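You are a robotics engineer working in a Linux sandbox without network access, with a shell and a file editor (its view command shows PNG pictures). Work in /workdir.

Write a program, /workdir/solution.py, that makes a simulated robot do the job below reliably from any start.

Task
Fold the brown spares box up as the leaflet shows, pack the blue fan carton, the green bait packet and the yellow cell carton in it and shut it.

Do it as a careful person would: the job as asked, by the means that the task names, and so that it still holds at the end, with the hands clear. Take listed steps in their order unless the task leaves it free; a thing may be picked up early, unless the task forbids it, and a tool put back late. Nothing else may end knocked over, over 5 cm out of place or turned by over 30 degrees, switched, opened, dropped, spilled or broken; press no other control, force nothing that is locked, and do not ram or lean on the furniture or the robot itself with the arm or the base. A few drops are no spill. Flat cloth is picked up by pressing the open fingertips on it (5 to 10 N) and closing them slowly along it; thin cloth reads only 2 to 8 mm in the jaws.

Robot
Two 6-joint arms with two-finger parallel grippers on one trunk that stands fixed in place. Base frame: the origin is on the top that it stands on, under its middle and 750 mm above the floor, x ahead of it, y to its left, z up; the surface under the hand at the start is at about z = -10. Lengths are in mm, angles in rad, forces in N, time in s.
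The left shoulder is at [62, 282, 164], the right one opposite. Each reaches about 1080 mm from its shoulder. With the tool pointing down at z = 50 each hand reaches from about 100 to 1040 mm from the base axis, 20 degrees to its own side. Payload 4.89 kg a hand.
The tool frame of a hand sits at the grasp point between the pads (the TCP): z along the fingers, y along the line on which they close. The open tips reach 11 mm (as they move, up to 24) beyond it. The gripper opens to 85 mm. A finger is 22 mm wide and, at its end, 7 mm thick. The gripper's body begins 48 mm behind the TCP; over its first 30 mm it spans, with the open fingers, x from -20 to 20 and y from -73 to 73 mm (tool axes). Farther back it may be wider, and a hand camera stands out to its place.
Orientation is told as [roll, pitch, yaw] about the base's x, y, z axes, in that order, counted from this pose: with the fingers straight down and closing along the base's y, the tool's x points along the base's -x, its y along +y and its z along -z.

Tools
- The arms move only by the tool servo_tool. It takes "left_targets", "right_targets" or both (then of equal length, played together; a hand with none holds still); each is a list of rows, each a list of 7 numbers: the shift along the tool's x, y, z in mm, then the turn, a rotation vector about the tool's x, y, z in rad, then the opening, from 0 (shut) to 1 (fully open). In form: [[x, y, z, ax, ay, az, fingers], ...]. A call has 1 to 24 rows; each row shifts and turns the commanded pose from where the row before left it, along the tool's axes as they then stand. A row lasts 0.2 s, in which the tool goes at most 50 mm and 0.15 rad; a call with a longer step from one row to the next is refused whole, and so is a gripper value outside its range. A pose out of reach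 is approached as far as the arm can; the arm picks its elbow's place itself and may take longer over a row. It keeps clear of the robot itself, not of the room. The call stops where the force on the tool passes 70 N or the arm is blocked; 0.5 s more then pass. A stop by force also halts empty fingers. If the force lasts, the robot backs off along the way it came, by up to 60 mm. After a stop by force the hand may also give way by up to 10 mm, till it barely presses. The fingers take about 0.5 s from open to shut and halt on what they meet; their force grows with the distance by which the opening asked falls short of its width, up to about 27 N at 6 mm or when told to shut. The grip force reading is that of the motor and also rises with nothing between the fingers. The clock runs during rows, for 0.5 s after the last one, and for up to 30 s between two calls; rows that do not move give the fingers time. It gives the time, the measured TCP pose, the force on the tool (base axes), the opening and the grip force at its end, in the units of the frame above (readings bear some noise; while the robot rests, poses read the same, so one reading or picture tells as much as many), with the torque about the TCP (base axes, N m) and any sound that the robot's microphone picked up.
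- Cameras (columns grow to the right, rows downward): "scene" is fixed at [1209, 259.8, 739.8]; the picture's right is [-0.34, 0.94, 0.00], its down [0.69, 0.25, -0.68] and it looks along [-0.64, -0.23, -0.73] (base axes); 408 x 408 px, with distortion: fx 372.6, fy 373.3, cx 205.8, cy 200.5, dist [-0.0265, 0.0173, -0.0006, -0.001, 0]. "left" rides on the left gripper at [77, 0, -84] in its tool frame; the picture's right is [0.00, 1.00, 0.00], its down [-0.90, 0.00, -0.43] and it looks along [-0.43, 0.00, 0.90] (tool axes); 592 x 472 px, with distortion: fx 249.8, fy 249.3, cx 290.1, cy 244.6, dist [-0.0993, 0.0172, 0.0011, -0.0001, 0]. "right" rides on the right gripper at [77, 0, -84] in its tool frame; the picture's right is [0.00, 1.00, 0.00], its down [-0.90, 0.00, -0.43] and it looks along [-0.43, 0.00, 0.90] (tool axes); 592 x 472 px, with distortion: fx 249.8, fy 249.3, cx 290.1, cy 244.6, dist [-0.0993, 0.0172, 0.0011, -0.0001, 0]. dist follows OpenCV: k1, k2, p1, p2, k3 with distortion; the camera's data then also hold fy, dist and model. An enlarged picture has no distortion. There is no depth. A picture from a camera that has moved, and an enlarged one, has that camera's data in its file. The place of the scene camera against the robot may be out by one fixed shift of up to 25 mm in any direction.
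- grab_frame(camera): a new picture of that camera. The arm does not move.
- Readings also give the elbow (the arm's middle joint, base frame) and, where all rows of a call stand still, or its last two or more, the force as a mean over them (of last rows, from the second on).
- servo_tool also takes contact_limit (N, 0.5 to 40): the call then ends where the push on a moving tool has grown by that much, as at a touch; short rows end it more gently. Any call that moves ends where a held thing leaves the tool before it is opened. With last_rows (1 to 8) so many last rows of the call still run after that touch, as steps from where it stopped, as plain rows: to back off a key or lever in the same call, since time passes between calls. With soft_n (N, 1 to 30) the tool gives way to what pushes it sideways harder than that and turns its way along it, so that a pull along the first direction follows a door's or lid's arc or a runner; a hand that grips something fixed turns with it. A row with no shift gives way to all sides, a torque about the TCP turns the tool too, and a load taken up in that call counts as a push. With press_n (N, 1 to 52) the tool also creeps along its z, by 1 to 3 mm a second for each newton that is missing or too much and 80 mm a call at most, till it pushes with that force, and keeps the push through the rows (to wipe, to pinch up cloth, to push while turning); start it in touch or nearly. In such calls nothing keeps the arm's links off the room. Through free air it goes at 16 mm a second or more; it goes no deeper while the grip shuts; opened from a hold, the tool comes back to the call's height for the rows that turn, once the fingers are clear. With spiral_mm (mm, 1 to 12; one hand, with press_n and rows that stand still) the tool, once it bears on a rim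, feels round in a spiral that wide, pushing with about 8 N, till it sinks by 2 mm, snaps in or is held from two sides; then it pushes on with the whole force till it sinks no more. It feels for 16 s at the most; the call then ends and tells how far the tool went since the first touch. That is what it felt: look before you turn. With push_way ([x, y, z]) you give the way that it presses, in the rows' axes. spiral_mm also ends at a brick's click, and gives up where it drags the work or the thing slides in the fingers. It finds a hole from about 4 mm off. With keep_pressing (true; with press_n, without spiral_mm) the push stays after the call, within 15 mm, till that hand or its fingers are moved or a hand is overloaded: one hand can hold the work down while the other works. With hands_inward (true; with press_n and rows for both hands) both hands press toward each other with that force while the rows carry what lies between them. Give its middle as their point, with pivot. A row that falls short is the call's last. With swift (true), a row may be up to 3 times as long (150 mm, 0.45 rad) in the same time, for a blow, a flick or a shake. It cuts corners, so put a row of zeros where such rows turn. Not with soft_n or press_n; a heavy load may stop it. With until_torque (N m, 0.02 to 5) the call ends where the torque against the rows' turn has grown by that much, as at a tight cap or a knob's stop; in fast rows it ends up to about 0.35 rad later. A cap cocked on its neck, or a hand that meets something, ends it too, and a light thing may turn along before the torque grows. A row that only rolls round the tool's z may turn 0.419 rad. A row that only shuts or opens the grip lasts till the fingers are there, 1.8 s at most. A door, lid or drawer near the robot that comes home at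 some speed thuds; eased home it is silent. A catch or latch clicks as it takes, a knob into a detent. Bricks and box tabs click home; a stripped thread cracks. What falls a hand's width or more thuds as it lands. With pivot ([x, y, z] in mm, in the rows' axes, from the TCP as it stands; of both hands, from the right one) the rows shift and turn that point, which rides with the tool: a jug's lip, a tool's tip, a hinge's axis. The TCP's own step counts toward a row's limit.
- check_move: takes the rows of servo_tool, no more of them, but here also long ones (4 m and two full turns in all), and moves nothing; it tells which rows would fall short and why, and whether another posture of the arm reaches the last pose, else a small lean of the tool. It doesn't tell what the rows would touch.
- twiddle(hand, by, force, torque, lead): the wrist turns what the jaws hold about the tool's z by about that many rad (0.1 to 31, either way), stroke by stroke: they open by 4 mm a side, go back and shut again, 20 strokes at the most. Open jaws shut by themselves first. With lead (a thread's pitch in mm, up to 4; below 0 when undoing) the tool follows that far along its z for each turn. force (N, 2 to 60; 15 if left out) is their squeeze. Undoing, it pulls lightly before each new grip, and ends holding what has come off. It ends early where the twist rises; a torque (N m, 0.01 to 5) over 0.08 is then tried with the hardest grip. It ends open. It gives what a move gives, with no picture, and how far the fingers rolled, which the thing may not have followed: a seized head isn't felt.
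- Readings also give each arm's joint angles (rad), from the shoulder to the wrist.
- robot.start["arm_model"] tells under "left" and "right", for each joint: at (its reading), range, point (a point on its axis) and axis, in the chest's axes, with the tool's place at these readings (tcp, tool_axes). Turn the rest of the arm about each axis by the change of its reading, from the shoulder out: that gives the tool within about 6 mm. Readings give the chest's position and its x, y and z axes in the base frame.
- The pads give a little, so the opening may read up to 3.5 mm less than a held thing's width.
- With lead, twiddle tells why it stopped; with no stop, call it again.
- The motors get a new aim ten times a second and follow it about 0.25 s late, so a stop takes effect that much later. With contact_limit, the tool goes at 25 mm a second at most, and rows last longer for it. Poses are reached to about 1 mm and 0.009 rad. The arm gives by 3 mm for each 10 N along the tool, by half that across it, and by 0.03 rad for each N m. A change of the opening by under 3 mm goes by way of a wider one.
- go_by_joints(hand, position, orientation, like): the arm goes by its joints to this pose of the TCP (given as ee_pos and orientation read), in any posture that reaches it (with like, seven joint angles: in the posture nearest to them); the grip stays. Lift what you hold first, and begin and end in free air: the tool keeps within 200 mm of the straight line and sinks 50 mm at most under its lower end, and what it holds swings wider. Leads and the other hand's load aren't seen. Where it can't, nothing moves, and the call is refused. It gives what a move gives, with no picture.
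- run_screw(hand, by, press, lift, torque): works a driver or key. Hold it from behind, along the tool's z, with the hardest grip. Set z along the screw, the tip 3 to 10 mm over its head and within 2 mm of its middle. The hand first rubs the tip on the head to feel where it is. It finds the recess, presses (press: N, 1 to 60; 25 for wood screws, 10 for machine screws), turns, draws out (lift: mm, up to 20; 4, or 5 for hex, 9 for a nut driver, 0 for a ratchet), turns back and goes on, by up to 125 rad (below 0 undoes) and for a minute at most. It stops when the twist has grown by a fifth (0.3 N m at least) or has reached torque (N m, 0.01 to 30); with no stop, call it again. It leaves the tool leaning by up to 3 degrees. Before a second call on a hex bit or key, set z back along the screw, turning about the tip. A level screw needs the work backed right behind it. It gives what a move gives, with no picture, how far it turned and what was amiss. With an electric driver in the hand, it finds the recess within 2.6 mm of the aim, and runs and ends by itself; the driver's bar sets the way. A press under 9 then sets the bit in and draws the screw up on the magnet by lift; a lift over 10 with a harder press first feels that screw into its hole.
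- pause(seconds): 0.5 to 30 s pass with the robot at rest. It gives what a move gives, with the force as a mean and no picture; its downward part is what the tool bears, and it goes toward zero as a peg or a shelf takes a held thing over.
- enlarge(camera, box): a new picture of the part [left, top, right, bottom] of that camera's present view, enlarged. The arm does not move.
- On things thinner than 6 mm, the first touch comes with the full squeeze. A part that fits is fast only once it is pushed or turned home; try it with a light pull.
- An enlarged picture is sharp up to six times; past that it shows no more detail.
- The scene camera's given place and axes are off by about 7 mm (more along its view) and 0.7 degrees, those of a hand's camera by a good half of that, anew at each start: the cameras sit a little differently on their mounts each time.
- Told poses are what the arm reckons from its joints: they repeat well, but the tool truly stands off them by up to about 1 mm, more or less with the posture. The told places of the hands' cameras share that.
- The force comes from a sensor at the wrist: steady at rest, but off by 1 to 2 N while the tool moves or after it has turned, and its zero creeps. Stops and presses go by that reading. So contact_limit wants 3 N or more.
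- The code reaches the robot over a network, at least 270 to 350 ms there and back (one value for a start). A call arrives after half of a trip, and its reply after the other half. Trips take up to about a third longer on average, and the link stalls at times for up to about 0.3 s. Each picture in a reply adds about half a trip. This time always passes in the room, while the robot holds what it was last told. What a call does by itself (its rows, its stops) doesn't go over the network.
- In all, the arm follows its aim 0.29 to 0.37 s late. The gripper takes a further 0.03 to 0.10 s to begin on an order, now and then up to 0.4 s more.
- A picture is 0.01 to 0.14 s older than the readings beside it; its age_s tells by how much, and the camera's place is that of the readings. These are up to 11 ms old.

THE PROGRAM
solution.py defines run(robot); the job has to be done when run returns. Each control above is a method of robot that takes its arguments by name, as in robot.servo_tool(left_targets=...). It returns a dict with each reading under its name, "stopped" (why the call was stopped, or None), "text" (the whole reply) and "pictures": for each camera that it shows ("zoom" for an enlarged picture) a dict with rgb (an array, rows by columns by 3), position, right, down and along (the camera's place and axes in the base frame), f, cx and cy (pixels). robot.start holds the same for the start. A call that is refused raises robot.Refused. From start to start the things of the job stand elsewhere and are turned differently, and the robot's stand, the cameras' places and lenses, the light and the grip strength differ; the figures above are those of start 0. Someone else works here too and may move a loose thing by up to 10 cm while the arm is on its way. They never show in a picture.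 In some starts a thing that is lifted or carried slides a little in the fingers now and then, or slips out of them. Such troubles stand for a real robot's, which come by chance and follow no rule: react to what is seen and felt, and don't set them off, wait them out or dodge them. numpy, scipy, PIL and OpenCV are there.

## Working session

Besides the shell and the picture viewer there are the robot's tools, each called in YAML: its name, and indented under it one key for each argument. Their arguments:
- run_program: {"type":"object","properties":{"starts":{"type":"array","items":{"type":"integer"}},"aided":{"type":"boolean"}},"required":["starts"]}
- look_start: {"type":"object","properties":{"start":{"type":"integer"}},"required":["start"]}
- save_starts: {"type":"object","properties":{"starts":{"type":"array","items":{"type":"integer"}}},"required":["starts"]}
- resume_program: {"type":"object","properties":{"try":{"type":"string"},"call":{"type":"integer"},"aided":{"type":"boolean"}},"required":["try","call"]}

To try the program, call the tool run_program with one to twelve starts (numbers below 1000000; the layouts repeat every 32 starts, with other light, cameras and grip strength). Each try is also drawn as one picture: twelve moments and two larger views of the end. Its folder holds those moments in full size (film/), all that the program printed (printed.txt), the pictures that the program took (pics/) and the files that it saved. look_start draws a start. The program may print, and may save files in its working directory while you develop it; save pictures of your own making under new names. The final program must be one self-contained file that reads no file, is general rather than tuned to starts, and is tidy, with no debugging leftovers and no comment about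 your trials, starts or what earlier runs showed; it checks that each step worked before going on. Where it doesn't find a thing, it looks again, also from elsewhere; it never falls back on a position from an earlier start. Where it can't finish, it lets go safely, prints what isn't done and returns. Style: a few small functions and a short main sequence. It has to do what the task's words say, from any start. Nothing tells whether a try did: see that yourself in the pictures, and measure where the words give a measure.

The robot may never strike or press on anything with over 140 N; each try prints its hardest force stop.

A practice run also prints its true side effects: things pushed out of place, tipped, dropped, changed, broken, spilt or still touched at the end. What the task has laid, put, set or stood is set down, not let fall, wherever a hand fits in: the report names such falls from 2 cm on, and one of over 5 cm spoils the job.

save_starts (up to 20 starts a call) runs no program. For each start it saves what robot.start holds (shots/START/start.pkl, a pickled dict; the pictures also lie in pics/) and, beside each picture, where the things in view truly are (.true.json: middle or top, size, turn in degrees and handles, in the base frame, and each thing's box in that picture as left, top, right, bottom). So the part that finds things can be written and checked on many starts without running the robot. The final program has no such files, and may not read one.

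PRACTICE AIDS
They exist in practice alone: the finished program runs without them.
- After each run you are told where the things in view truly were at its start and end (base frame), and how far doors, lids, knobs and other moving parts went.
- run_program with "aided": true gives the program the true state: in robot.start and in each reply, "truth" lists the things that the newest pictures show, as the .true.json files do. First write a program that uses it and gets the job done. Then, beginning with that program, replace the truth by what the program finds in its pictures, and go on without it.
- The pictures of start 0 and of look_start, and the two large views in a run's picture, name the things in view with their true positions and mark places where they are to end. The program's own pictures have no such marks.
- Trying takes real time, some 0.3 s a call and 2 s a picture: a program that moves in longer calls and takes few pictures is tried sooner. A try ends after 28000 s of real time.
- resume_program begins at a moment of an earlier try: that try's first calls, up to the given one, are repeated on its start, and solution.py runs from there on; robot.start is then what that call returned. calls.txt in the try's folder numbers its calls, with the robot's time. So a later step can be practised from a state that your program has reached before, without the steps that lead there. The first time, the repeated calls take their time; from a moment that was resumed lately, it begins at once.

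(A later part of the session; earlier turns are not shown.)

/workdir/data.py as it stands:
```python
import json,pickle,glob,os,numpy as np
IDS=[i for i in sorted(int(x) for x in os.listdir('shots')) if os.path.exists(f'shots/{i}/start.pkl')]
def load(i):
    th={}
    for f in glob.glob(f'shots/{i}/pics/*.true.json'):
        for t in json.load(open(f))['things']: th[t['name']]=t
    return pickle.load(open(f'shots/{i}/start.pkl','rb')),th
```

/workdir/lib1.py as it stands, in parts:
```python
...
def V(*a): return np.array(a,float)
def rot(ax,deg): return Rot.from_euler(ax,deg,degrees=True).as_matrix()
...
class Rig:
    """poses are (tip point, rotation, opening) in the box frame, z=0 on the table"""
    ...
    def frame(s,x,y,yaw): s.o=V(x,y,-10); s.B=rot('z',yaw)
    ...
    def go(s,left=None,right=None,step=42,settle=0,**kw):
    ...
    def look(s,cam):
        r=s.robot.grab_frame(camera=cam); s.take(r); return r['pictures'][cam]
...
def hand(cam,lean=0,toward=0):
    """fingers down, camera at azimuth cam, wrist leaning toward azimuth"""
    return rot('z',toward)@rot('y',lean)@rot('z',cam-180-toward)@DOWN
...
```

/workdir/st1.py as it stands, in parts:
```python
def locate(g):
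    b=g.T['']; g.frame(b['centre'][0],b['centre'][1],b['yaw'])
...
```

```bash
cd /workdir && for r in 008 009 015; do echo == $r; cat runs/${r}_start25/printed.txt | cut -c1-260; done; tail -22 runs/009_start25/solution.py
```

```text
== 008
   ! 7.0 ["stopped in row 10 (left hand): the force on the tool changed by as much as was asked; the commanded pose now lies on the row's line, as far along as t"]
hold 10.2 r [67.6  0.3  2.5] F [ 5.8 -8.7 32.9] g 0.0  box [703.0, 31.0, -8.0] -90.0 0
-135 13.8 l [-137.8    0.5    1.4] F [-7.2 -0.7 -0.1] g 0.0 left side=0 box [703.0, 31.0, -8.0] -90.0 0
    13.8 r [67.5  0.8  2.5] F [ 5.6 -7.8 32.6] g 0.0  box [703.0, 31.0, -8.0] -90.0 0
-130 15.6 l [-136.8    1.2    1.2] F [-17.6  -0.3   1.8] g 0.0 left side=-0 box [704.0, 30.0, -8.0] -90.0 0
    15.6 r [68.3  1.9  2.5] F [ 7.4 -5.5 32.1] g 0.0  box [704.0, 30.0, -8.0] -90.0 0
10 18.1 l [-135.7    1.     7.1] F [-17.8   0.9  -0.1] g 0.0 left side=8 box [704.0, 30.0, -8.0] -90.0 0
20 20.6 l [-134.2    1.2   13.7] F [-18.    0.2   0.6] g 0.0 left side=16 box [704.0, 30.0, -8.0] -90.0 0
40 23.8 l [-126.5    1.1   28.6] F [-16.4  -0.    7.3] g 0.0 left side=38 box [704.0, 29.0, -9.0] -90.0 0
60 27.0 l [-115.1    1.3   39.2] F [-11.9  -3.   12.3] g 0.0 left side=58 box [705.0, 29.0, -9.0] -90.0 0
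rel 29.6 l [-144.3    0.1   20.3] F [ 0.6  0.2 -0.2] g 0.0 left side=28 box [705.0, 29.0, -8.0] -90.0 0
90 33.2 l [-94.4   0.2  25.1] F [-2.3 -0.  -1.7] g 0.0 left side=88 box [705.0, 30.0, -8.0] -90.0 0
rel 36.2 l [-145.3    0.2   21.3] F [ 0.6  0.1 -0. ] g 0.0 left side=44 box [705.0, 30.0, -8.0] -90.0 0
105 40.1 l [-84.8   0.3  37.5] F [-3.2 -0.2 -1.1] g 0.0 left side=103 box [705.0, 30.0, -8.0] -90.0 0
rel 43.5 l [-144.8    0.2   25.5] F [ 0.8 -0.3  0. ] g 0.0 left side=53 box [705.0, 30.0, -8.0] -90.0 0
120 47.5 l [-76.8   0.3  33.8] F [-3.1  0.2 -0.1] g 0.0 left side=117 box [705.0, 30.0, -8.0] -90.0 0
rel 51.1 l [-144.9    0.1   25.3] F [ 0.9  0.1 -0.2] g 0.0 left side=61 box [705.0, 30.0, -8.0] -90.0 0
140 55.4 l [-68.3   0.5  26. ] F [-5.8 -0.3  2.3] g 0.0 left side=136 box [705.0, 30.0, -8.0] -90.0 0
rel 59.1 l [-145.2    0.1   25.2] F [ 0.7 -0.  -0.3] g 0.0 left side=72 box [705.0, 30.0, -8.0] -90.0 0
later 80.1 l [-145.1    0.1   25.1] F [ 0.7 -0.2 -0.4] g 0.0 left side=72 box [706.0, 31.0, -8.0] -90.0 0
== 009
135 64.2 l [-69.5   0.1  28.5] F [-2.7  0.   0.8] g 0.0 left side=134 box [705.0, 30.0, -8.0] -90.0 0
later 90.0 l [-69.4  -0.1  28.5] F [-2.3  0.5  0.9] g 0.0 left side=134 box [706.0, 30.0, -8.0] -90.0 0
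rel 93.9 l [-145.7   -0.    25.1] F [ 0.6 -0.3 -0.4] g 0.0 left side=79 box [706.0, 31.0, -8.0] -90.0 0
135 98.3 l [-69.3   0.1  28.4] F [-2.6  0.2  0.6] g 0.0 left side=134 box [706.0, 31.0, -8.0] -90.0 0
rel 102.1 l [-145.8   -0.2   25.2] F [ 0.4  0.  -0.6] g 0.0 left side=79 box [706.0, 31.0, -8.0] -90.0 0
135 106.5 l [-69.5   0.2  28.4] F [-2.7 -0.   0.4] g 0.0 left side=134 box [706.0, 31.0, -8.0] -90.0 0
rel 110.3 l [-146.1   -0.1   25.5] F [ 0.6 -0.1 -0.5] g 0.0 left side=79 box [706.0, 31.0, -8.0] -90.0 0
150 114.9 l [-66.1   0.2  23.7] F [-9.1 -2.7  7.9] g 0.0 left side=143 box [706.0, 31.0, -9.0] -90.0 0
rel 119.1 l [-145.9    0.2   25.5] F [ 0.4 -0.3 -0.4] g 0.0 left side=82 box [706.0, 31.0, -8.0] -90.0 0
165 123.9 l [-64.    0.4  18.1] F [-15.6  -5.8  18.2] g 0.0 left side=153 box [706.0, 31.0, -9.0] -90.0 0
rel 128.3 l [-146.2   -0.1   25.2] F [ 0.6 -0.1 -0.6] g 0.0 left side=87 box [706.0, 31.0, -8.0] -90.0 0
178 133.3 l [-64.1   0.7  13. ] F [-15.3  -5.6  20.8] g 0.0 left side=161 box [706.0, 31.0, -9.0] -90.0 0
rel 137.7 l [-146.2   -0.1   25.2] F [ 0.6 -0.2 -0.4] g 0.0 left side=92 box [706.0, 31.0, -8.0] -90.0 0
== 015
free 4.5 r [30.1 -0.3  9.8] F [ 0.   0.1 -0.3] g 0.0  box 703 31 -8 -90 0
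free 4.5 l [-100.8   -0.2   11.3] F [-1.1  0.5 -2. ] g 0.0  box 703 31 -8 -90 0
press 7.1 r [30.2 -0.5  2.3] F [ 3.1 -6.1 18. ] g 0.0  box 703 31 -8 -90 0
drag 9.1 r [36.8  1.1  2.2] F [-7.  -0.8 15.9] g 0.0  box 704 26 -8 -90 0
drag 11.1 r [46.3  0.9  2.3] F [-7.4 -1.  16.7] g 0.0  box 704 18 -8 -90 0
drag 13.1 r [56.4  1.3  2.4] F [-7.4 -1.7 17.7] g 0.0  box 704 10 -8 -90 0
hold 15.7 r [56.5  1.4  2.1] F [  3.2 -11.4  48.2] g 0.0  box 704 10 -9 -90 0
press 18.3 l [-101.1   -0.1    3.5] F [-1.2 -2.   5.2] g 0.0  box 705 10 -9 -90 0
drag 20.3 l [-100.9    9.6    3.5] F [-2.6 -3.8  5.8] g 0.0  box 705 10 -9 -90 0
drag 22.3 l [-100.8   19.7    3.8] F [-2.1 -3.7  5.1] g 0.0  box 705 10 -9 -90 0
drag 24.3 l [-100.7   30.     3.4] F [-1.7 -3.9  5. ] g 0.0  box 705 10 -9 -90 0
edge 36.2 l [-137.3   -0.6    0.3] F [-11.8  -0.9   2.6] g 0.0 ls=0 box 705 10 -9 -90 0
over 42.1 l [-70.2  -0.6  26.4] F [-5.   0.3 -0.5] g 0.0 ls=134 box 705 10 -9 -90 0
rel 43.9 l [-113.1   -0.9   39.1] F [-0.4  0.3 -2. ] g 0.0 ls=69 box 705 10 -9 -90 0
over 50.2 l [-69.5  -0.4  26.5] F [-4.9 -0.2 -0.6] g 0.0 ls=135 box 705 10 -9 -90 0
rel 52.0 l [-112.5   -1.    39. ] F [-0.4  0.3 -2.1] g 0.0 ls=78 box 705 10 -9 -90 0
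over 62.3 l [-69.6  -0.5  26.7] F [-4.2  0.1 -0.5] g 0.0 ls=135 box 706 10 -9 -90 0
rel 64.1 l [-113.    -0.9   39. ] F [-0.3 -0.1 -2.2] g 0.0 ls=80 box 706 10 -9 -90 0
over 87.4 l [-69.2   0.1  27. ] F [-4.4 -0.  -1. ] g 0.0 ls=135 box 706 10 -9 -90 0
rel 89.3 l [-112.6   -0.4   38.9] F [ 0.   0.4 -2.2] g 0.0 ls=80 box 706 10 -9 -90 0
over 122.6 l [-69.1  -0.1  27. ] F [-4.1  0.1 -0.8] g 0.0 ls=135 box 707 10 -9 -90 0
rel 124.4 l [-112.4   -0.9   39.1] F [-0.9  0.1 -2. ] g 0.0 ls=80 box 707 10 -9 -90 0
over 157.7 l [-69.    0.   27.2] F [-4.   0.1 -1. ] g 0.0 ls=135 box 707 10 -9 -90 0
rel 159.5 l [-112.4   -0.5   39.5] F [-0.6  0.1 -2. ] g 0.0 ls=80 box 707 10 -9 -90 0
over 192.8 l [-68.9  -0.7  26.9] F [-4.7 -0.1 -0.7] g 0.0 ls=135 box 707 10 -9 -90 0
rel 194.6 l [-112.6   -0.5   39.4] F [-0.7 -0.2 -2. ] g 0.0 ls=80 box 707 10 -9 -90 0
            odd=[l for l in s.st['text'].split('\n') if not l.startswith(('time','left_','right_','chest','left joints','right joints'))]
            if odd: print('   !',s.st['time'],[o[:150] for o in odd])
            if s.st['stopped'] or 'out of reach' in s.st['text']:
                for h in (s.cmd if s.st["stopped"] else ways): s.cmd[h]=(*s.meas(h),s.cmd[h][2])
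                return False
        return True
    def look(s,cam):
        r=s.robot.grab_frame(camera=cam); s.take(r); return r['pictures'][cam]
    def show(s,tag,h,*names):
        a=' '.join(f"{n}={s.T[n]['now']:.0f}"+('' if s.T[n]['time']==s.st['time'] else '?') for n in names if n in s.T)
        b=s.T['']
        print(tag,s.st['time'],h[0],s.tip(h).round(1),'F',s.force(h).round(1),'g',s.st[h+'_opening'],a,'box',b['centre'],b['yaw'],b['tilt'])
def hand(cam,lean=0,toward=0):
    """fingers down, camera at azimuth cam, wrist leaning toward azimuth"""
    return rot('z',toward)@rot('y',lean)@rot('z',cam-180-toward)@DOWN
np.set_printoptions(suppress=True,precision=1)
def run(robot):
    g=Rig(robot); g.frame(705,30,-90); g.look('scene')
    for a,w in ((135,25),(135,0),(135,0),(150,0),(165,0),(178,0)):
        g.go(left=[V(-94,0,25),V(-94,0,36),V(-94-36*cosd(120),0,2+36*sind(120)),V(-94-36*cosd(a),0,2+36*sind(a))],step=8,settle=3); g.show(a,'left','left side')
        if w: g.st=robot.pause(seconds=w); g.take(g.st); g.show('later','left','left side')
        g.go(left=[V(-94,0,46),V(-145,0,25)],step=8,settle=3); g.show('rel','left','left side')
```

View /workdir/view/lay.png

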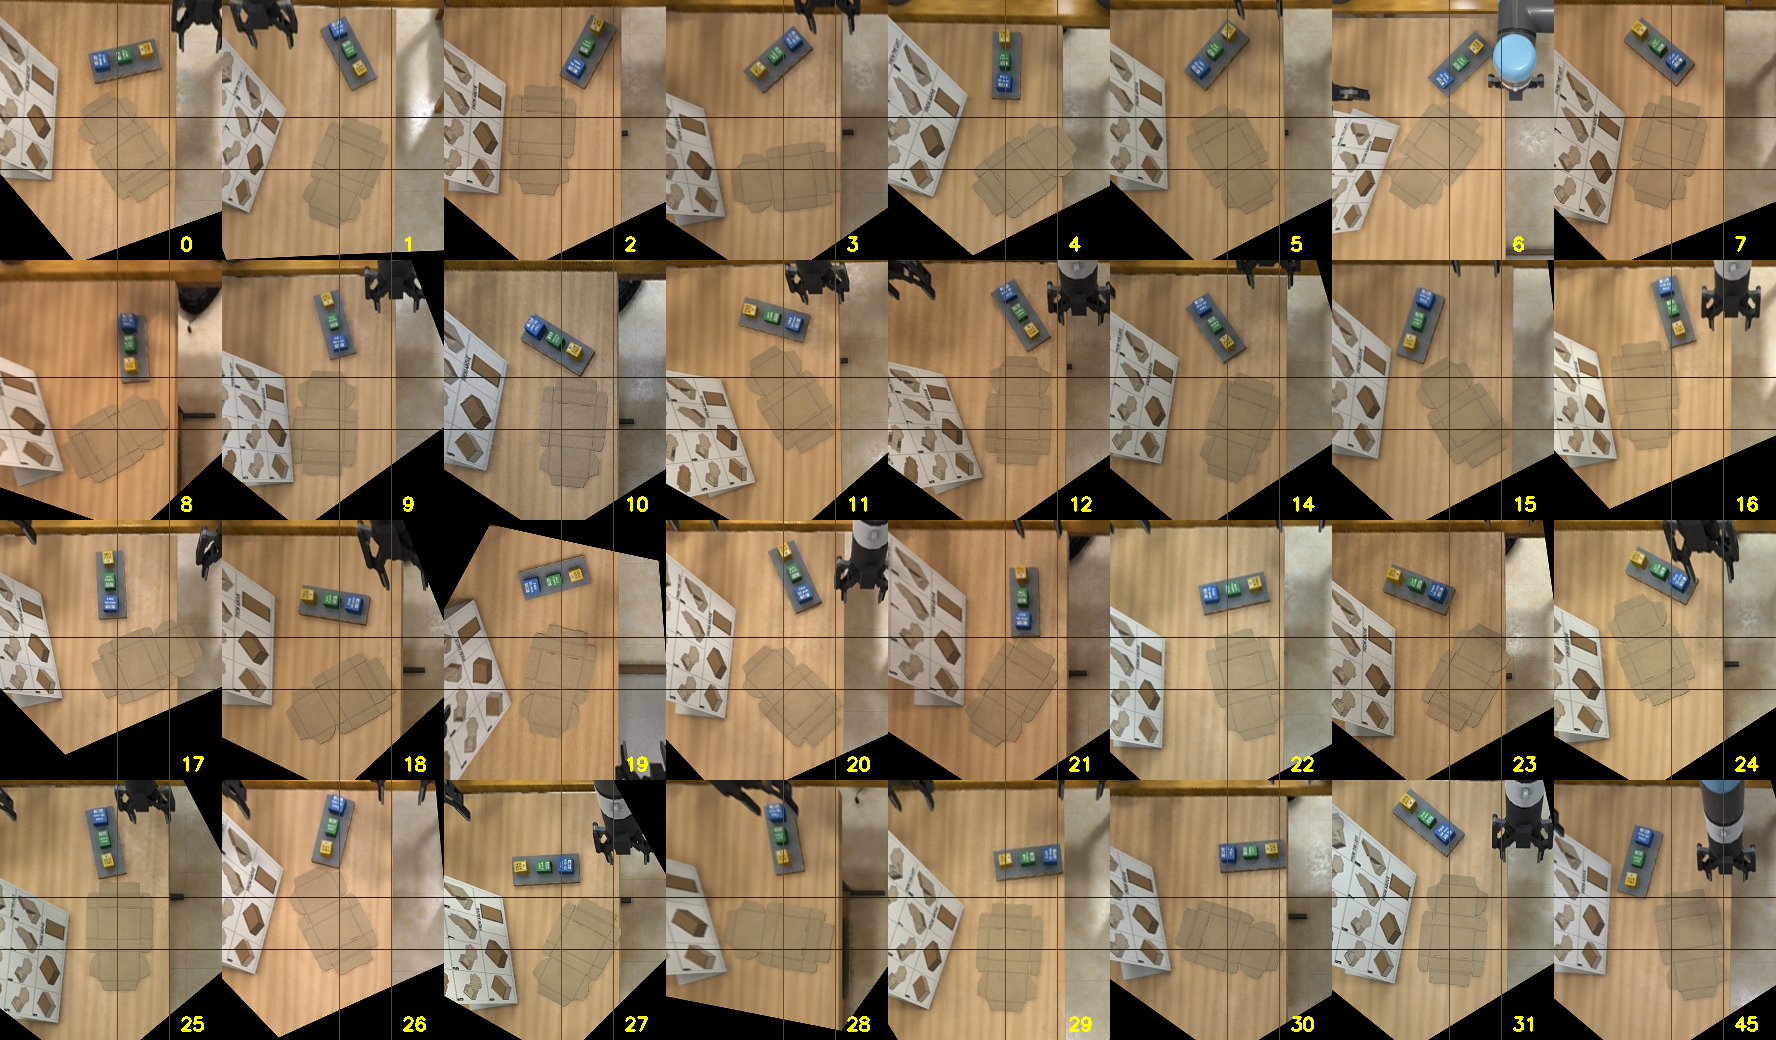

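```bash
cd /workdir && cat lib1.py st1.py > solution.py && cat >> solution.py <<'EOF'
def run(robot):
    g=Rig(robot); locate(g)
    g.go(right=g.B.T@(V(450,-200,330)-g.o))
    def pose(): b=g.T['']; return V(*b['centre'][:2],b['yaw'])
    for op,dz,step,d in ((0,-1,20,(30,60)),(0,-8,20,(0,-50)),(1,-3,20,(0,50))):
        locate(g); a=pose(); R=g.B.T@hand(180); D=g.B.T@V(*d,0)
        g.go(left=[(V(0,0,60),R,op),V(0,0,10)])
        g.go(left=V(0,0,dz),step=3,settle=2); f0=g.st['left_wrist_force']
        g.go(left=V(0,0,dz)+D,step=step,settle=1); f=g.st['left_wrist_force']
        g.go(left=V(0,0,40)+D,step=10); g.go(left=V(0,0,41)+D,step=10)
        print('drag',op,dz,d,pose()-a,f0,f)
    locate(g); a=pose(); s=1 if g.B[1,0]>0 else -1
    cam=180 if g.B[0,0]>0 else 0
    p=V(s*90,164,0)
    g.go(left=[(p+V(0,0,60),hand(cam),.88),p+V(0,0,10)])
    g.go(left=p+V(0,0,-4),step=3,settle=2)
    g.go(left=(None,hand(cam+15)),settle=2); print('wing',pose()-a,g.st['left_wrist_force'],g.st['left_moment'])
    g.go(left=(None,hand(cam-15)),settle=2); print('wing',pose()-a,g.st['left_wrist_force'],g.st['left_moment'])
    g.go(left=p+V(0,0,60))
EOF
```

```text
(no output)
```

run_program:
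  starts: [25,2,39]
  aided: true

```text
start 25: the program ran to its end; ended at 42 s after 21 calls; force stops 0; side effects: none; picture: runs/016_start25/film.png
truly, at the start (base frame, mm): brown spares box middle [703.0, 31.0, -8.0], turned -90.0 degrees; blue fan carton middle [313.0, -34.0, 11.0], turned -82.0 degrees; brown spares box inside top [704.0, 31.0, -7.0], turned -90.0 degrees; green bait packet middle [397.0, -18.0, 11.0], turned -79.0 degrees; yellow cell carton middle [480.0, -2.0, 12.0], turned -76.0 degrees; brown spares box right front ear middle [615.0, -73.0, -8.0], turned to -0.0 degrees (shut 90.0, open 0.0); brown spares box left front ear middle [616.0, 135.0, -8.0], turned to -0.0 degrees (shut 90.0, open 0.0); narrow parts board middle [397.0, -18.0, -4.0], turned -79.0 degrees; brown spares box left side middle [703.0, 135.0, -8.0], turned to -0.0 degrees (shut 90.0, open 0.0); brown spares box right side middle [702.0, -73.0, -8.0], turned to -0.0 degrees (shut 90.0, open 0.0); brown spares box inner wall middle [567.0, 31.0, -8.0], turned to 0.0 degrees (shut 90.0, open 0.0); brown spares box wall top middle [592.0, 31.0, -8.0], turned to -0.0 degrees (shut 90.0, open 0.0); brown spares box front wall middle [618.0, 31.0, -8.0], turned to -0.0 degrees (shut 90.0, open 0.0); box leaflet middle [864.0, -276.0, 123.0], turned 174.0 degrees; brown spares box left back ear middle [787.0, 135.0, -8.0], turned to 0.0 degrees (shut 90.0, open 0.0); brown spares box right back ear middle [786.0, -73.0, -8.0], turned to 0.0 degrees (shut 90.0, open 0.0)
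truly, at the end (base frame, mm): brown spares box middle [725.0, 76.0, -8.0], turned -99.0 degrees; blue fan carton middle [313.0, -34.0, 11.0], turned -82.0 degrees; brown spares box inside top [727.0, 76.0, -7.0], turned -99.0 degrees; green bait packet middle [397.0, -18.0, 11.0], turned -79.0 degrees; yellow cell carton middle [480.0, -2.0, 12.0], turned -76.0 degrees; brown spares box left lid wing middle [903.0, 143.0, -8.0], turned to 0.0 degrees (shut 90.0, open 0.0); brown spares box left back ear middle [824.0, 166.0, -8.0], turned to 0.3 degrees (shut 90.0, open 0.0); brown spares box lid middle [887.0, 51.0, -8.0], turned to 0.0 degrees (shut 90.0, open 0.0); brown spares box lid flap middle [960.0, 40.0, -8.0], turned to 0.1 degrees (shut 90.0, open 0.0); brown spares box back wall middle [808.0, 63.0, -8.0], turned to -0.0 degrees (shut 90.0, open 0.0); brown spares box left side middle [741.0, 179.0, -8.0], turned to 0.6 degrees (shut 90.0, open 0.0); brown spares box right lid wing middle [875.0, -41.0, -8.0], turned to 0.2 degrees (shut 90.0, open 0.0); brown spares box right back ear middle [792.0, -39.0, -8.0], turned to 0.5 degrees (shut 90.0, open 0.0); brown spares box left front ear middle [655.0, 192.0, -8.0], turned to 0.1 degrees (shut 90.0, open 0.0); brown spares box right side middle [709.0, -27.0, -8.0], turned to 0.4 degrees (shut 90.0, open 0.0); brown spares box front wall middle [642.0, 89.0, -8.0], turned to -0.0 degrees (shut 90.0, open 0.0)
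truly, parts that move: brown spares box right front ear turns from 90 (shut) to 0 (open) degrees: -0 at the start, -0 to 0.1 on the way, 0.1 at the end; brown spares box left front ear turns from 90 (shut) to 0 (open) degrees: -0 at the start, -0 to 0.1 on the way, 0.1 at the end; brown spares box left side turns from 90 (shut) to 0 (open) degrees: -0 at the start, -0 to 0.6 on the way, 0.6 at the end; brown spares box right side turns from 90 (shut) to 0 (open) degrees: -0 at the start, -0 to 0.4 on the way, 0.4 at the end; brown spares box inner wall turns from 90 (shut) to 0 (open) degrees: 0 at the start, 0 to 0 on the way, 0 at the end; brown spares box wall top turns from 90 (shut) to 0 (open) degrees: -0 at the start, -0 to -0 on the way, 0 at the end; brown spares box front wall turns from 90 (shut) to 0 (open) degrees: -0 at the start, -0 to 0.2 on the way, -0 at the end; brown spares box left back ear turns from 90 (shut) to 0 (open) degrees: 0 at the start, 0 to 0.4 on the way, 0.3 at the end
drag 0 -1 (30, 60) [21. 39. -3.] [-3.2, 1.1, 8.4] [-1.7, -3.9, 9.2]
drag 0 -8 (0, -50) [  3. -40.   2.] [-7.9, 3.0, 22.5] [-0.4, 9.9, 21.4]
   ! 28.8 ['stopped in row 3 (left hand): the held thing left the tool; the commanded pose is now the measured one']
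drag 1 -3 (0, 50) [ 2. 34. -3.] [-3.9, 1.4, 12.3] [-0.2, -4.2, 9.9]
wing [ 18. -29.  10.] [-0.4, -0.2, 12.8] [-0.02, -0.07, -0.12]
wing [-4. 12. -5.] [1.1, -0.2, 11.5] [-0.13, -0.2, 0.27]
   ! 42.0 ['stopped in row 2 (left hand): the held thing left the tool; the commanded pose is now the measured one']

start 2: the program ran to its end; ended at 41 s after 21 calls; force stops 0; side effects: none; picture: runs/016_start2/film.png
truly, at the start (base frame, mm): brown spares box middle [644.0, -81.0, -8.0], turned -94.0 degrees; blue fan carton middle [436.0, 56.0, 11.0], turned 58.0 degrees; brown spares box inside top [646.0, -81.0, -7.0], turned -94.0 degrees; green bait packet middle [362.0, 96.0, 11.0], turned 62.0 degrees; yellow cell carton middle [287.0, 137.0, 12.0], turned 65.0 degrees; box leaflet middle [683.0, -329.0, 123.0], turned 176.0 degrees; brown spares box right front ear middle [551.0, -179.0, -8.0], turned to -0.0 degrees (shut 90.0, open 0.0); brown spares box right side middle [637.0, -185.0, -8.0], turned to -0.0 degrees (shut 90.0, open 0.0); brown spares box wall top middle [534.0, -74.0, -8.0], turned to -0.0 degrees (shut 90.0, open 0.0); brown spares box inner wall middle [509.0, -72.0, -8.0], turned to 0.0 degrees (shut 90.0, open 0.0); brown spares box front wall middle [560.0, -75.0, -8.0], turned to -0.0 degrees (shut 90.0, open 0.0); brown spares box right back ear middle [721.0, -190.0, -8.0], turned to 0.0 degrees (shut 90.0, open 0.0); narrow parts board middle [362.0, 96.0, -4.0], turned 62.0 degrees; brown spares box left front ear middle [565.0, 29.0, -8.0], turned to -0.0 degrees (shut 90.0, open 0.0); brown spares box back wall middle [728.0, -87.0, -8.0], turned to -0.0 degrees (shut 90.0, open 0.0); brown spares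 box left side middle [651.0, 23.0, -8.0], turned to -0.0 degrees (shut 90.0, open 0.0)
truly, at the end (base frame, mm): brown spares box middle [669.0, -41.0, -8.0], turned -101.0 degrees; blue fan carton middle [436.0, 56.0, 11.0], turned 58.0 degrees; brown spares box inside top [671.0, -42.0, -7.0], turned -101.0 degrees; green bait packet middle [362.0, 96.0, 11.0], turned 62.0 degrees; yellow cell carton middle [287.0, 137.0, 12.0], turned 65.0 degrees; brown spares box left lid wing middle [849.0, 19.0, -8.0], turned to 0.0 degrees (shut 90.0, open 0.0); brown spares box left back ear middle [771.0, 45.0, -8.0], turned to 0.4 degrees (shut 90.0, open 0.0); brown spares box lid middle [829.0, -72.0, -8.0], turned to 0.0 degrees (shut 90.0, open 0.0); brown spares box lid flap middle [902.0, -86.0, -8.0], turned to 0.1 degrees (shut 90.0, open 0.0); brown spares box back wall middle [752.0, -57.0, -8.0], turned to -0.0 degrees (shut 90.0, open 0.0); brown spares box left side middle [688.0, 61.0, -8.0], turned to 0.4 degrees (shut 90.0, open 0.0); brown spares box right lid wing middle [814.0, -164.0, -8.0], turned to 0.1 degrees (shut 90.0, open 0.0); brown spares box right back ear middle [731.0, -159.0, -8.0], turned to 0.4 degrees (shut 90.0, open 0.0); brown spares box left front ear middle [603.0, 77.0, -8.0], turned to 0.1 degrees (shut 90.0, open 0.0); brown spares box right side middle [649.0, -144.0, -8.0], turned to 0.3 degrees (shut 90.0, open 0.0); brown spares box front wall middle [586.0, -26.0, -8.0], turned to -0.0 degrees (shut 90.0, open 0.0)
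truly, parts that move: brown spares box right front ear turns from 90 (shut) to 0 (open) degrees: -0 at the start, -0 to 0.2 on the way, 0.2 at the end; brown spares box right side turns from 90 (shut) to 0 (open) degrees: -0 at the start, -0 to 0.3 on the way, 0.3 at the end; brown spares box wall top turns from 90 (shut) to 0 (open) degrees: -0 at the start, -0 to -0 on the way, 0 at the end; brown spares box inner wall turns from 90 (shut) to 0 (open) degrees: 0 at the start, 0 to 0 on the way, 0 at the end; brown spares box front wall turns from 90 (shut) to 0 (open) degrees: -0 at the start, -0 to 0.1 on the way, -0 at the end; brown spares box right back ear turns from 90 (shut) to 0 (open) degrees: 0 at the start, 0 to 0.4 on the way, 0.4 at the end; brown spares box left front ear turns from 90 (shut) to 0 (open) degrees: -0 at the start, -0 to 0.1 on the way, 0.1 at the end; brown spares box back wall turns from 90 (shut) to 0 (open) degrees: -0 at the start, -0 to 0.1 on the way, -0 at the end
drag 0 -1 (30, 60) [21. 39. -3.] [-2.3, 1.4, 8.8] [-1.6, -3.3, 7.8]
drag 0 -8 (0, -50) [  2. -41.   2.] [-7.1, 4.2, 23.8] [-2.3, 8.5, 21.0]
drag 1 -3 (0, 50) [ 3. 35. -3.] [-4.0, 2.2, 12.1] [-0.7, -4.8, 10.6]
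wing [ 16. -32.  10.] [-1.7, 2.0, 7.8] [-0.49, -0.07, -0.21]
wing [-1.  7. -3.] [0.5, 2.3, 8.2] [-0.41, -0.17, 0.18]
   ! 41.3 ['stopped in row 2 (left hand): the held thing left the tool; the commanded pose is now the measured one']

start 39: the program ran to its end; ended at 47 s after 21 calls; force stops 0; side effects: none; picture: runs/016_start39/film.png
truly, at the start (base frame, mm): brown spares box middle [696.0, 4.0, -8.0], turned -107.0 degrees; blue fan carton middle [424.0, 36.0, 11.0], turned 137.0 degrees; brown spares box inside top [698.0, 4.0, -7.0], turned -107.0 degrees; green bait packet middle [369.0, -29.0, 11.0], turned 140.0 degrees; yellow cell carton middle [314.0, -94.0, 12.0], turned 143.0 degrees; brown spares box left front ear middle [644.0, 129.0, -8.0], turned to -0.0 degrees (shut 90.0, open 0.0); brown spares box inner wall middle [567.0, 44.0, -8.0], turned to 0.0 degrees (shut 90.0, open 0.0); brown spares box wall top middle [591.0, 37.0, -8.0], turned to -0.0 degrees (shut 90.0, open 0.0); brown spares box left side middle [727.0, 104.0, -8.0], turned to -0.0 degrees (shut 90.0, open 0.0); brown spares box front wall middle [616.0, 29.0, -8.0], turned to -0.0 degrees (shut 90.0, open 0.0); brown spares box right front ear middle [583.0, -70.0, -8.0], turned to -0.0 degrees (shut 90.0, open 0.0); brown spares box right side middle [666.0, -95.0, -8.0], turned to -0.0 degrees (shut 90.0, open 0.0); box leaflet middle [794.0, -294.0, 123.0], turned 169.0 degrees; brown spares box left back ear middle [807.0, 79.0, -8.0], turned to 0.0 degrees (shut 90.0, open 0.0); narrow parts board middle [369.0, -29.0, -4.0], turned 140.0 degrees; brown spares box right back ear middle [746.0, -120.0, -8.0], turned to 0.0 degrees (shut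 90.0, open 0.0)
truly, at the end (base frame, mm): brown spares box middle [725.0, 25.0, -8.0], turned -108.0 degrees; blue fan carton middle [424.0, 36.0, 11.0], turned 137.0 degrees; brown spares box inside top [726.0, 24.0, -7.0], turned -108.0 degrees; green bait packet middle [369.0, -29.0, 11.0], turned 140.0 degrees; yellow cell carton middle [314.0, -94.0, 12.0], turned 143.0 degrees; brown spares box left lid wing middle [911.0, 62.0, -8.0], turned to 0.0 degrees (shut 90.0, open 0.0); brown spares box left back ear middle [836.0, 98.0, -8.0], turned to 0.4 degrees (shut 90.0, open 0.0); brown spares box lid middle [880.0, -26.0, -8.0], turned to 0.0 degrees (shut 90.0, open 0.0); brown spares box lid flap middle [951.0, -49.0, -8.0], turned to 0.1 degrees (shut 90.0, open 0.0); brown spares box back wall middle [805.0, -1.0, -8.0], turned to -0.0 degrees (shut 90.0, open 0.0); brown spares box left side middle [757.0, 124.0, -8.0], turned to 0.5 degrees (shut 90.0, open 0.0); brown spares box right lid wing middle [854.0, -115.0, -8.0], turned to 0.1 degrees (shut 90.0, open 0.0); brown spares box right back ear middle [772.0, -100.0, -8.0], turned to 0.3 degrees (shut 90.0, open 0.0); brown spares box left front ear middle [674.0, 151.0, -8.0], turned to 0.1 degrees (shut 90.0, open 0.0); brown spares box right side middle [693.0, -74.0, -8.0], turned to 0.4 degrees (shut 90.0, open 0.0); brown spares box front wall middle [645.0, 51.0, -8.0], turned to -0.0 degrees (shut 90.0, open 0.0)
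truly, parts that move: brown spares box left front ear turns from 90 (shut) to 0 (open) degrees: -0 at the start, -0 to 0.2 on the way, 0.1 at the end; brown spares box inner wall turns from 90 (shut) to 0 (open) degrees: 0 at the start, 0 to 0 on the way, 0 at the end; brown spares box wall top turns from 90 (shut) to 0 (open) degrees: -0 at the start, -0 to -0 on the way, 0 at the end; brown spares box left side turns from 90 (shut) to 0 (open) degrees: -0 at the start, -0 to 0.5 on the way, 0.5 at the end; brown spares box front wall turns from 90 (shut) to 0 (open) degrees: -0 at the start, -0 to 0.1 on the way, -0 at the end; brown spares box right front ear turns from 90 (shut) to 0 (open) degrees: -0 at the start, -0 to 0.3 on the way, 0.3 at the end; brown spares box right side turns from 90 (shut) to 0 (open) degrees: -0 at the start, -0 to 0.4 on the way, 0.4 at the end; brown spares box left back ear turns from 90 (shut) to 0 (open) degrees: 0 at the start, 0 to 0.5 on the way, 0.4 at the end
drag 0 -1 (30, 60) [20. 38. -3.] [-2.9, 1.6, 9.5] [-3.0, -3.1, 8.3]
drag 0 -8 (0, -50) [  3. -42.   2.] [-7.5, 3.8, 23.2] [-1.1, 8.1, 21.5]
drag 1 -3 (0, 50) [ 2. 35. -3.] [-4.0, 2.1, 13.1] [-0.5, -4.0, 10.0]
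   ! 34.1 ['left hand out of reach, approached as far as the arm can: row 9 (row 9: joint 3 at its end (1 is at the should']
wing [ 12. -39.  13.] [0.9, 1.0, 11.4] [-0.18, 0.35, -0.2]
wing [  4. -10.   3.] [1.7, 0.6, 8.4] [-0.22, 0.03, 0.23]
   ! 46.3 ['left hand out of reach, approached as far as the arm can: row 2 (row 2: joint 3 at its end (1 is at the should', 'stopped in row 2 (left hand): the held thing left the tool; the commanded pose is now the measured one']
```

```bash
cd /workdir && cat lib1.py st1.py > solution.py && cat >> solution.py <<'EOF'
def run(robot):
    g=Rig(robot); g.frame(0,0,0)
    g.go(right=V(450,-200,330))
    def pose(): g.look('scene'); b=g.T['']; return V(*b['centre'][:2],b['yaw'])
    for yb,dz,turn,d in ((0,-12,0,(60,70)),(0,-12,90,(0,0)),(0,-20,90,(0,0)),(0,-3,90,(0,0)),(0,-12,-90,(0,0)),(0,-12,45,(0,30))):
        a=pose(); p=V(*a[:2],0)+rot('z',a[2])@V(0,yb,0); D=V(*d,0)
        g.go(left=[(p+V(0,0,60),hand(180-turn/2),1),p+V(0,0,10)])
        g.go(left=p+V(0,0,dz),step=3,settle=2); f0=g.st['left_wrist_force']
        g.go(left=(p+V(0,0,dz)+D,hand(180+turn/2)),step=10,settle=1); f=g.st['left_wrist_force'],g.st['left_moment'],g.st['left_opening']
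        g.go(left=p+V(0,0,40)+D,step=10); g.go(left=p+V(0,0,141)+D,step=30)
        print('drag',dz,turn,d,pose()-a,f0,f)
EOF
```

```text
(no output)
```

run_program:
  starts: [25]
  aided: true

```text
start 25: the program ran to its end; ended at 87 s after 43 calls; force stops 1, the hardest at 70 N; side effects: none; picture: runs/017_start25/film.png
truly, at the start (base frame, mm): brown spares box middle [703.0, 31.0, -8.0], turned -90.0 degrees; blue fan carton middle [313.0, -34.0, 11.0], turned -82.0 degrees; brown spares box inside top [704.0, 31.0, -7.0], turned -90.0 degrees; green bait packet middle [397.0, -18.0, 11.0], turned -79.0 degrees; yellow cell carton middle [480.0, -2.0, 12.0], turned -76.0 degrees; brown spares box right front ear middle [615.0, -73.0, -8.0], turned to -0.0 degrees (shut 90.0, open 0.0); brown spares box left front ear middle [616.0, 135.0, -8.0], turned to -0.0 degrees (shut 90.0, open 0.0); narrow parts board middle [397.0, -18.0, -4.0], turned -79.0 degrees; brown spares box left side middle [703.0, 135.0, -8.0], turned to -0.0 degrees (shut 90.0, open 0.0); brown spares box right side middle [702.0, -73.0, -8.0], turned to -0.0 degrees (shut 90.0, open 0.0); brown spares box inner wall middle [567.0, 31.0, -8.0], turned to 0.0 degrees (shut 90.0, open 0.0); brown spares box wall top middle [592.0, 31.0, -8.0], turned to -0.0 degrees (shut 90.0, open 0.0); brown spares box front wall middle [618.0, 31.0, -8.0], turned to -0.0 degrees (shut 90.0, open 0.0); box leaflet middle [864.0, -276.0, 123.0], turned 174.0 degrees; brown spares box left back ear middle [787.0, 135.0, -8.0], turned to 0.0 degrees (shut 90.0, open 0.0); brown spares box right back ear middle [786.0, -73.0, -8.0], turned to 0.0 degrees (shut 90.0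, open 0.0)
truly, at the end (base frame, mm): brown spares box middle [703.0, 38.0, -8.0], turned -87.0 degrees; blue fan carton middle [313.0, -34.0, 11.0], turned -82.0 degrees; brown spares box inside top [705.0, 38.0, -7.0], turned -87.0 degrees; green bait packet middle [397.0, -18.0, 11.0], turned -79.0 degrees; yellow cell carton middle [480.0, -2.0, 12.0], turned -76.0 degrees; brown spares box left side middle [697.0, 141.0, -8.0], turned to 0.3 degrees (shut 90.0, open 0.0); brown spares box back wall middle [787.0, 43.0, -8.0], turned to 0.0 degrees (shut 90.0, open 0.0); brown spares box front wall middle [619.0, 32.0, -8.0], turned to 0.1 degrees (shut 90.0, open 0.0); brown spares box wall top middle [593.0, 31.0, -8.0], turned to -0.0 degrees (shut 90.0, open 0.0); brown spares box left back ear middle [781.0, 146.0, -8.0], turned to 0.2 degrees (shut 90.0, open 0.0); brown spares box left front ear middle [610.0, 136.0, -8.0], turned to 0.2 degrees (shut 90.0, open 0.0); brown spares box right side middle [709.0, -66.0, -8.0], turned to 0.2 degrees (shut 90.0, open 0.0); brown spares box inner wall middle [568.0, 29.0, -8.0], turned to -0.0 degrees (shut 90.0, open 0.0); brown spares box right back ear middle [793.0, -61.0, -8.0], turned to 0.2 degrees (shut 90.0, open 0.0); brown spares box right front ear middle [623.0, -71.0, -8.0], turned to 0.2 degrees (shut 90.0, open 0.0); brown spares box lid middle [866.0, 47.0, -8.0], turned to -0.1 degrees (shut 90.0, open 0.0)
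truly, parts that move: brown spares box right front ear turns from 90 (shut) to 0 (open) degrees: -0 at the start, -0 to 0.2 on the way, 0.2 at the end; brown spares box left front ear turns from 90 (shut) to 0 (open) degrees: -0 at the start, -0 to 0.2 on the way, 0.2 at the end; brown spares box left side turns from 90 (shut) to 0 (open) degrees: -0 at the start, -0 to 0.3 on the way, 0.3 at the end; brown spares box right side turns from 90 (shut) to 0 (open) degrees: -0 at the start, -0 to 0.2 on the way, 0.2 at the end; brown spares box inner wall turns from 90 (shut) to 0 (open) degrees: 0 at the start, 0 to 0 on the way, -0 at the end; brown spares box wall top turns from 90 (shut) to 0 (open) degrees: -0 at the start, -0 to -0 on the way, -0 at the end; brown spares box front wall turns from 90 (shut) to 0 (open) degrees: -0 at the start, -0 to 0.2 on the way, 0.1 at the end; brown spares box left back ear turns from 90 (shut) to 0 (open) degrees: 0 at the start, 0 to 0.2 on the way, 0.2 at the end
   ! 9.6 ['stops so far: 1, the hardest at 70 N', 'stopped in row 2 (left hand): the force on the tool passed its limit at 70 N (the readings are from after the ']
   ! 12.6 ['stops so far: 1, the hardest at 70 N']
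   ! 14.4 ['stops so far: 1, the hardest at 70 N']
drag -12 0 (60, 70) [1. 1. 0.] [-10.2, 4.2, 31.6] ([0.3, -0.3, 2.3], [0.04, 0.02, 0.03], 85.7)
   ! 18.3 ['stops so far: 1, the hardest at 70 N']
   ! 21.3 ['stops so far: 1, the hardest at 70 N']
   ! 25.0 ['stops so far: 1, the hardest at 70 N']
   ! 27.2 ['stops so far: 1, the hardest at 70 N']
   ! 29.1 ['stops so far: 1, the hardest at 70 N']
drag -12 90 (0, 0) [ 0. -1.  0.] [-11.4, 6.1, 32.7] ([0.4, 0.6, 12.7], [0.03, -0.01, -0.12], 88.0)
   ! 34.1 ['stops so far: 1, the hardest at 70 N']
   ! 37.5 ['stops so far: 1, the hardest at 70 N']
   ! 41.1 ['stops so far: 1, the hardest at 70 N']
   ! 43.3 ['stops so far: 1, the hardest at 70 N']
   ! 45.1 ['stops so far: 1, the hardest at 70 N']
drag -20 90 (0, 0) [-1.  1.  1.] [-16.3, 8.6, 49.4] ([2.2, 3.7, 20.3], [0.12, 0.16, -0.23], 88.0)
   ! 50.0 ['stops so far: 1, the hardest at 70 N']
   ! 52.4 ['stops so far: 1, the hardest at 70 N']
   ! 56.0 ['stops so far: 1, the hardest at 70 N']
   ! 58.0 ['stops so far: 1, the hardest at 70 N']
   ! 59.8 ['stops so far: 1, the hardest at 70 N']
drag -3 90 (0, 0) [ 0. -1.  0.] [-6.3, 3.5, 17.6] ([0.2, 0.1, 8.4], [0.02, -0.05, -0.09], 88.0)
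   ! 62.7 ['stops so far: 1, the hardest at 70 N']
   ! 65.7 ['stops so far: 1, the hardest at 70 N']
   ! 69.3 ['stops so far: 1, the hardest at 70 N']
   ! 71.5 ['stops so far: 1, the hardest at 70 N']
   ! 73.3 ['stops so far: 1, the hardest at 70 N']
drag -12 -90 (0, 0) [ 0.  0. -1.] [-10.1, 3.2, 38.5] ([1.9, -1.3, 11.6], [-0.05, 0.14, 0.16], 88.0)
   ! 76.4 ['stops so far: 1, the hardest at 70 N']
   ! 79.4 ['stops so far: 1, the hardest at 70 N']
   ! 81.8 ['stops so far: 1, the hardest at 70 N']
   ! 84.0 ['stops so far: 1, the hardest at 70 N']
   ! 85.8 ['stops so far: 1, the hardest at 70 N']
drag -12 45 (0, 30) [0. 7. 3.] [-13.5, 6.4, 37.3] ([3.0, -4.6, 21.1], [0.0, -0.05, -0.1], 88.0)
```

```bash
cd /workdir
python3 -c "
from data import *
s,t=load(25)
import pprint
pprint.pprint(s['arm_model']['left'],width=200,compact=True)
print([j['range'] for j in s['arm_model']['right']['joints']] if 'joints' in s['arm_model']['right'] else '')
print(s.keys())
for i in IDS:
    s,t=load(i); b=t.get('brown spares box'); print(i,b and (b['centre'][:2],b['yaw']),end=' | ')
"
```

```text
{'at': [0.111, 0.0637, 0.0, 1.58685, 1.65056, 1.57062, 0.11153],
 'axis': [[0.0, 0.0, -1.0], [0.1107, 0.9938, 0.0], [0.0, 0.0, 0.0], [0.1107, 0.9938, 0.0], [-0.1107, -0.9938, 0.0], [0.9938, -0.1107, 0.0], [0.0, 0.0001, 1.0]],
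 'point': [[60.0, 420.0, 0.0], [44.7, 282.8, 0.0], [44.7, 282.8, 0.0], [86.1, 410.0, 424.2], [474.5, 366.8, 393.0], [460.4, 240.6, 393.0], [559.8, 229.5, 293.0]],
 'range': [[-2.96706, 2.96706], [-1.65806, 1.95477], [0.0, 0.0], [0.03491, 2.86234], [-1.15192, 4.76475], [-2.96706, 2.96706], [-3.05433, 3.05433]],
 'slides': [False, False, False, False, False, False, False],
 'tcp': [559.8, 229.5, 150.9],
 'tool_axes': [[-1.0, -0.0006, 0.0], [-0.0006, 1.0, -0.0001], [0.0, -0.0001, -1.0]]}

dict_keys(['stopped', 'text', 'time', 'left_ee_pos', 'left_orientation', 'left_wrist_force', 'left_moment', 'left_opening', 'left_grip_force', 'left_joint angles', 'left_elbow', 'right_ee_pos', 'right_orientation', 'right_wrist_force', 'right_moment', 'right_opening', 'right_grip_force', 'right_joint angles', 'right_elbow', 'chest position', 'chest axes', 'pictures', 'arm_model'])
0 ([769.0, 53.0], 124.0) | 1 ([773.0, 38.0], -112.0) | 2 ([644.0, -81.0], -94.0) | 3 ([811.0, 56.0], -172.0) | 4 ([792.0, 39.0], 38.0) | 5 ([719.0, 1.0], -62.0) | 6 ([675.0, -28.0], -125.0) | 7 ([696.0, 4.0], -107.0) | 8 ([839.0, -50.0], 29.0) | 9 ([821.0, -67.0], 87.0) | 10 ([747.0, 51.0], -95.0) | 11 ([738.0, 49.0], 121.0) | 12 ([794.0, 37.0], 88.0) | 14 ([740.0, 50.0], -108.0) | 15 ([780.0, 47.0], 121.0) | 16 ([631.0, -118.0], -84.0) | 17 ([696.0, 58.0], 23.0) | 18 ([798.0, 29.0], -151.0) | 19 ([726.0, -6.0], -102.0) | 20 ([850.0, 48.0], 134.0) | 21 ([775.0, 29.0], -122.0) | 22 ([738.0, 60.0], -76.0) | 23 ([801.0, 47.0], 61.0) | 24 ([690.0, -40.0], 113.0) | 25 ([703.0, 31.0], -90.0) | 26 ([728.0, 6.0], 117.0) | 27 ([765.0, 71.0], -118.0) | 28 ([765.0, 37.0], 171.0) | 29 ([783.0, 5.0], -94.0) | 30 ([750.0, -50.0], -17.0) | 31 ([796.0, 11.0], 85.0) | 45 ([740.0, 63.0], -81.0) | 
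```

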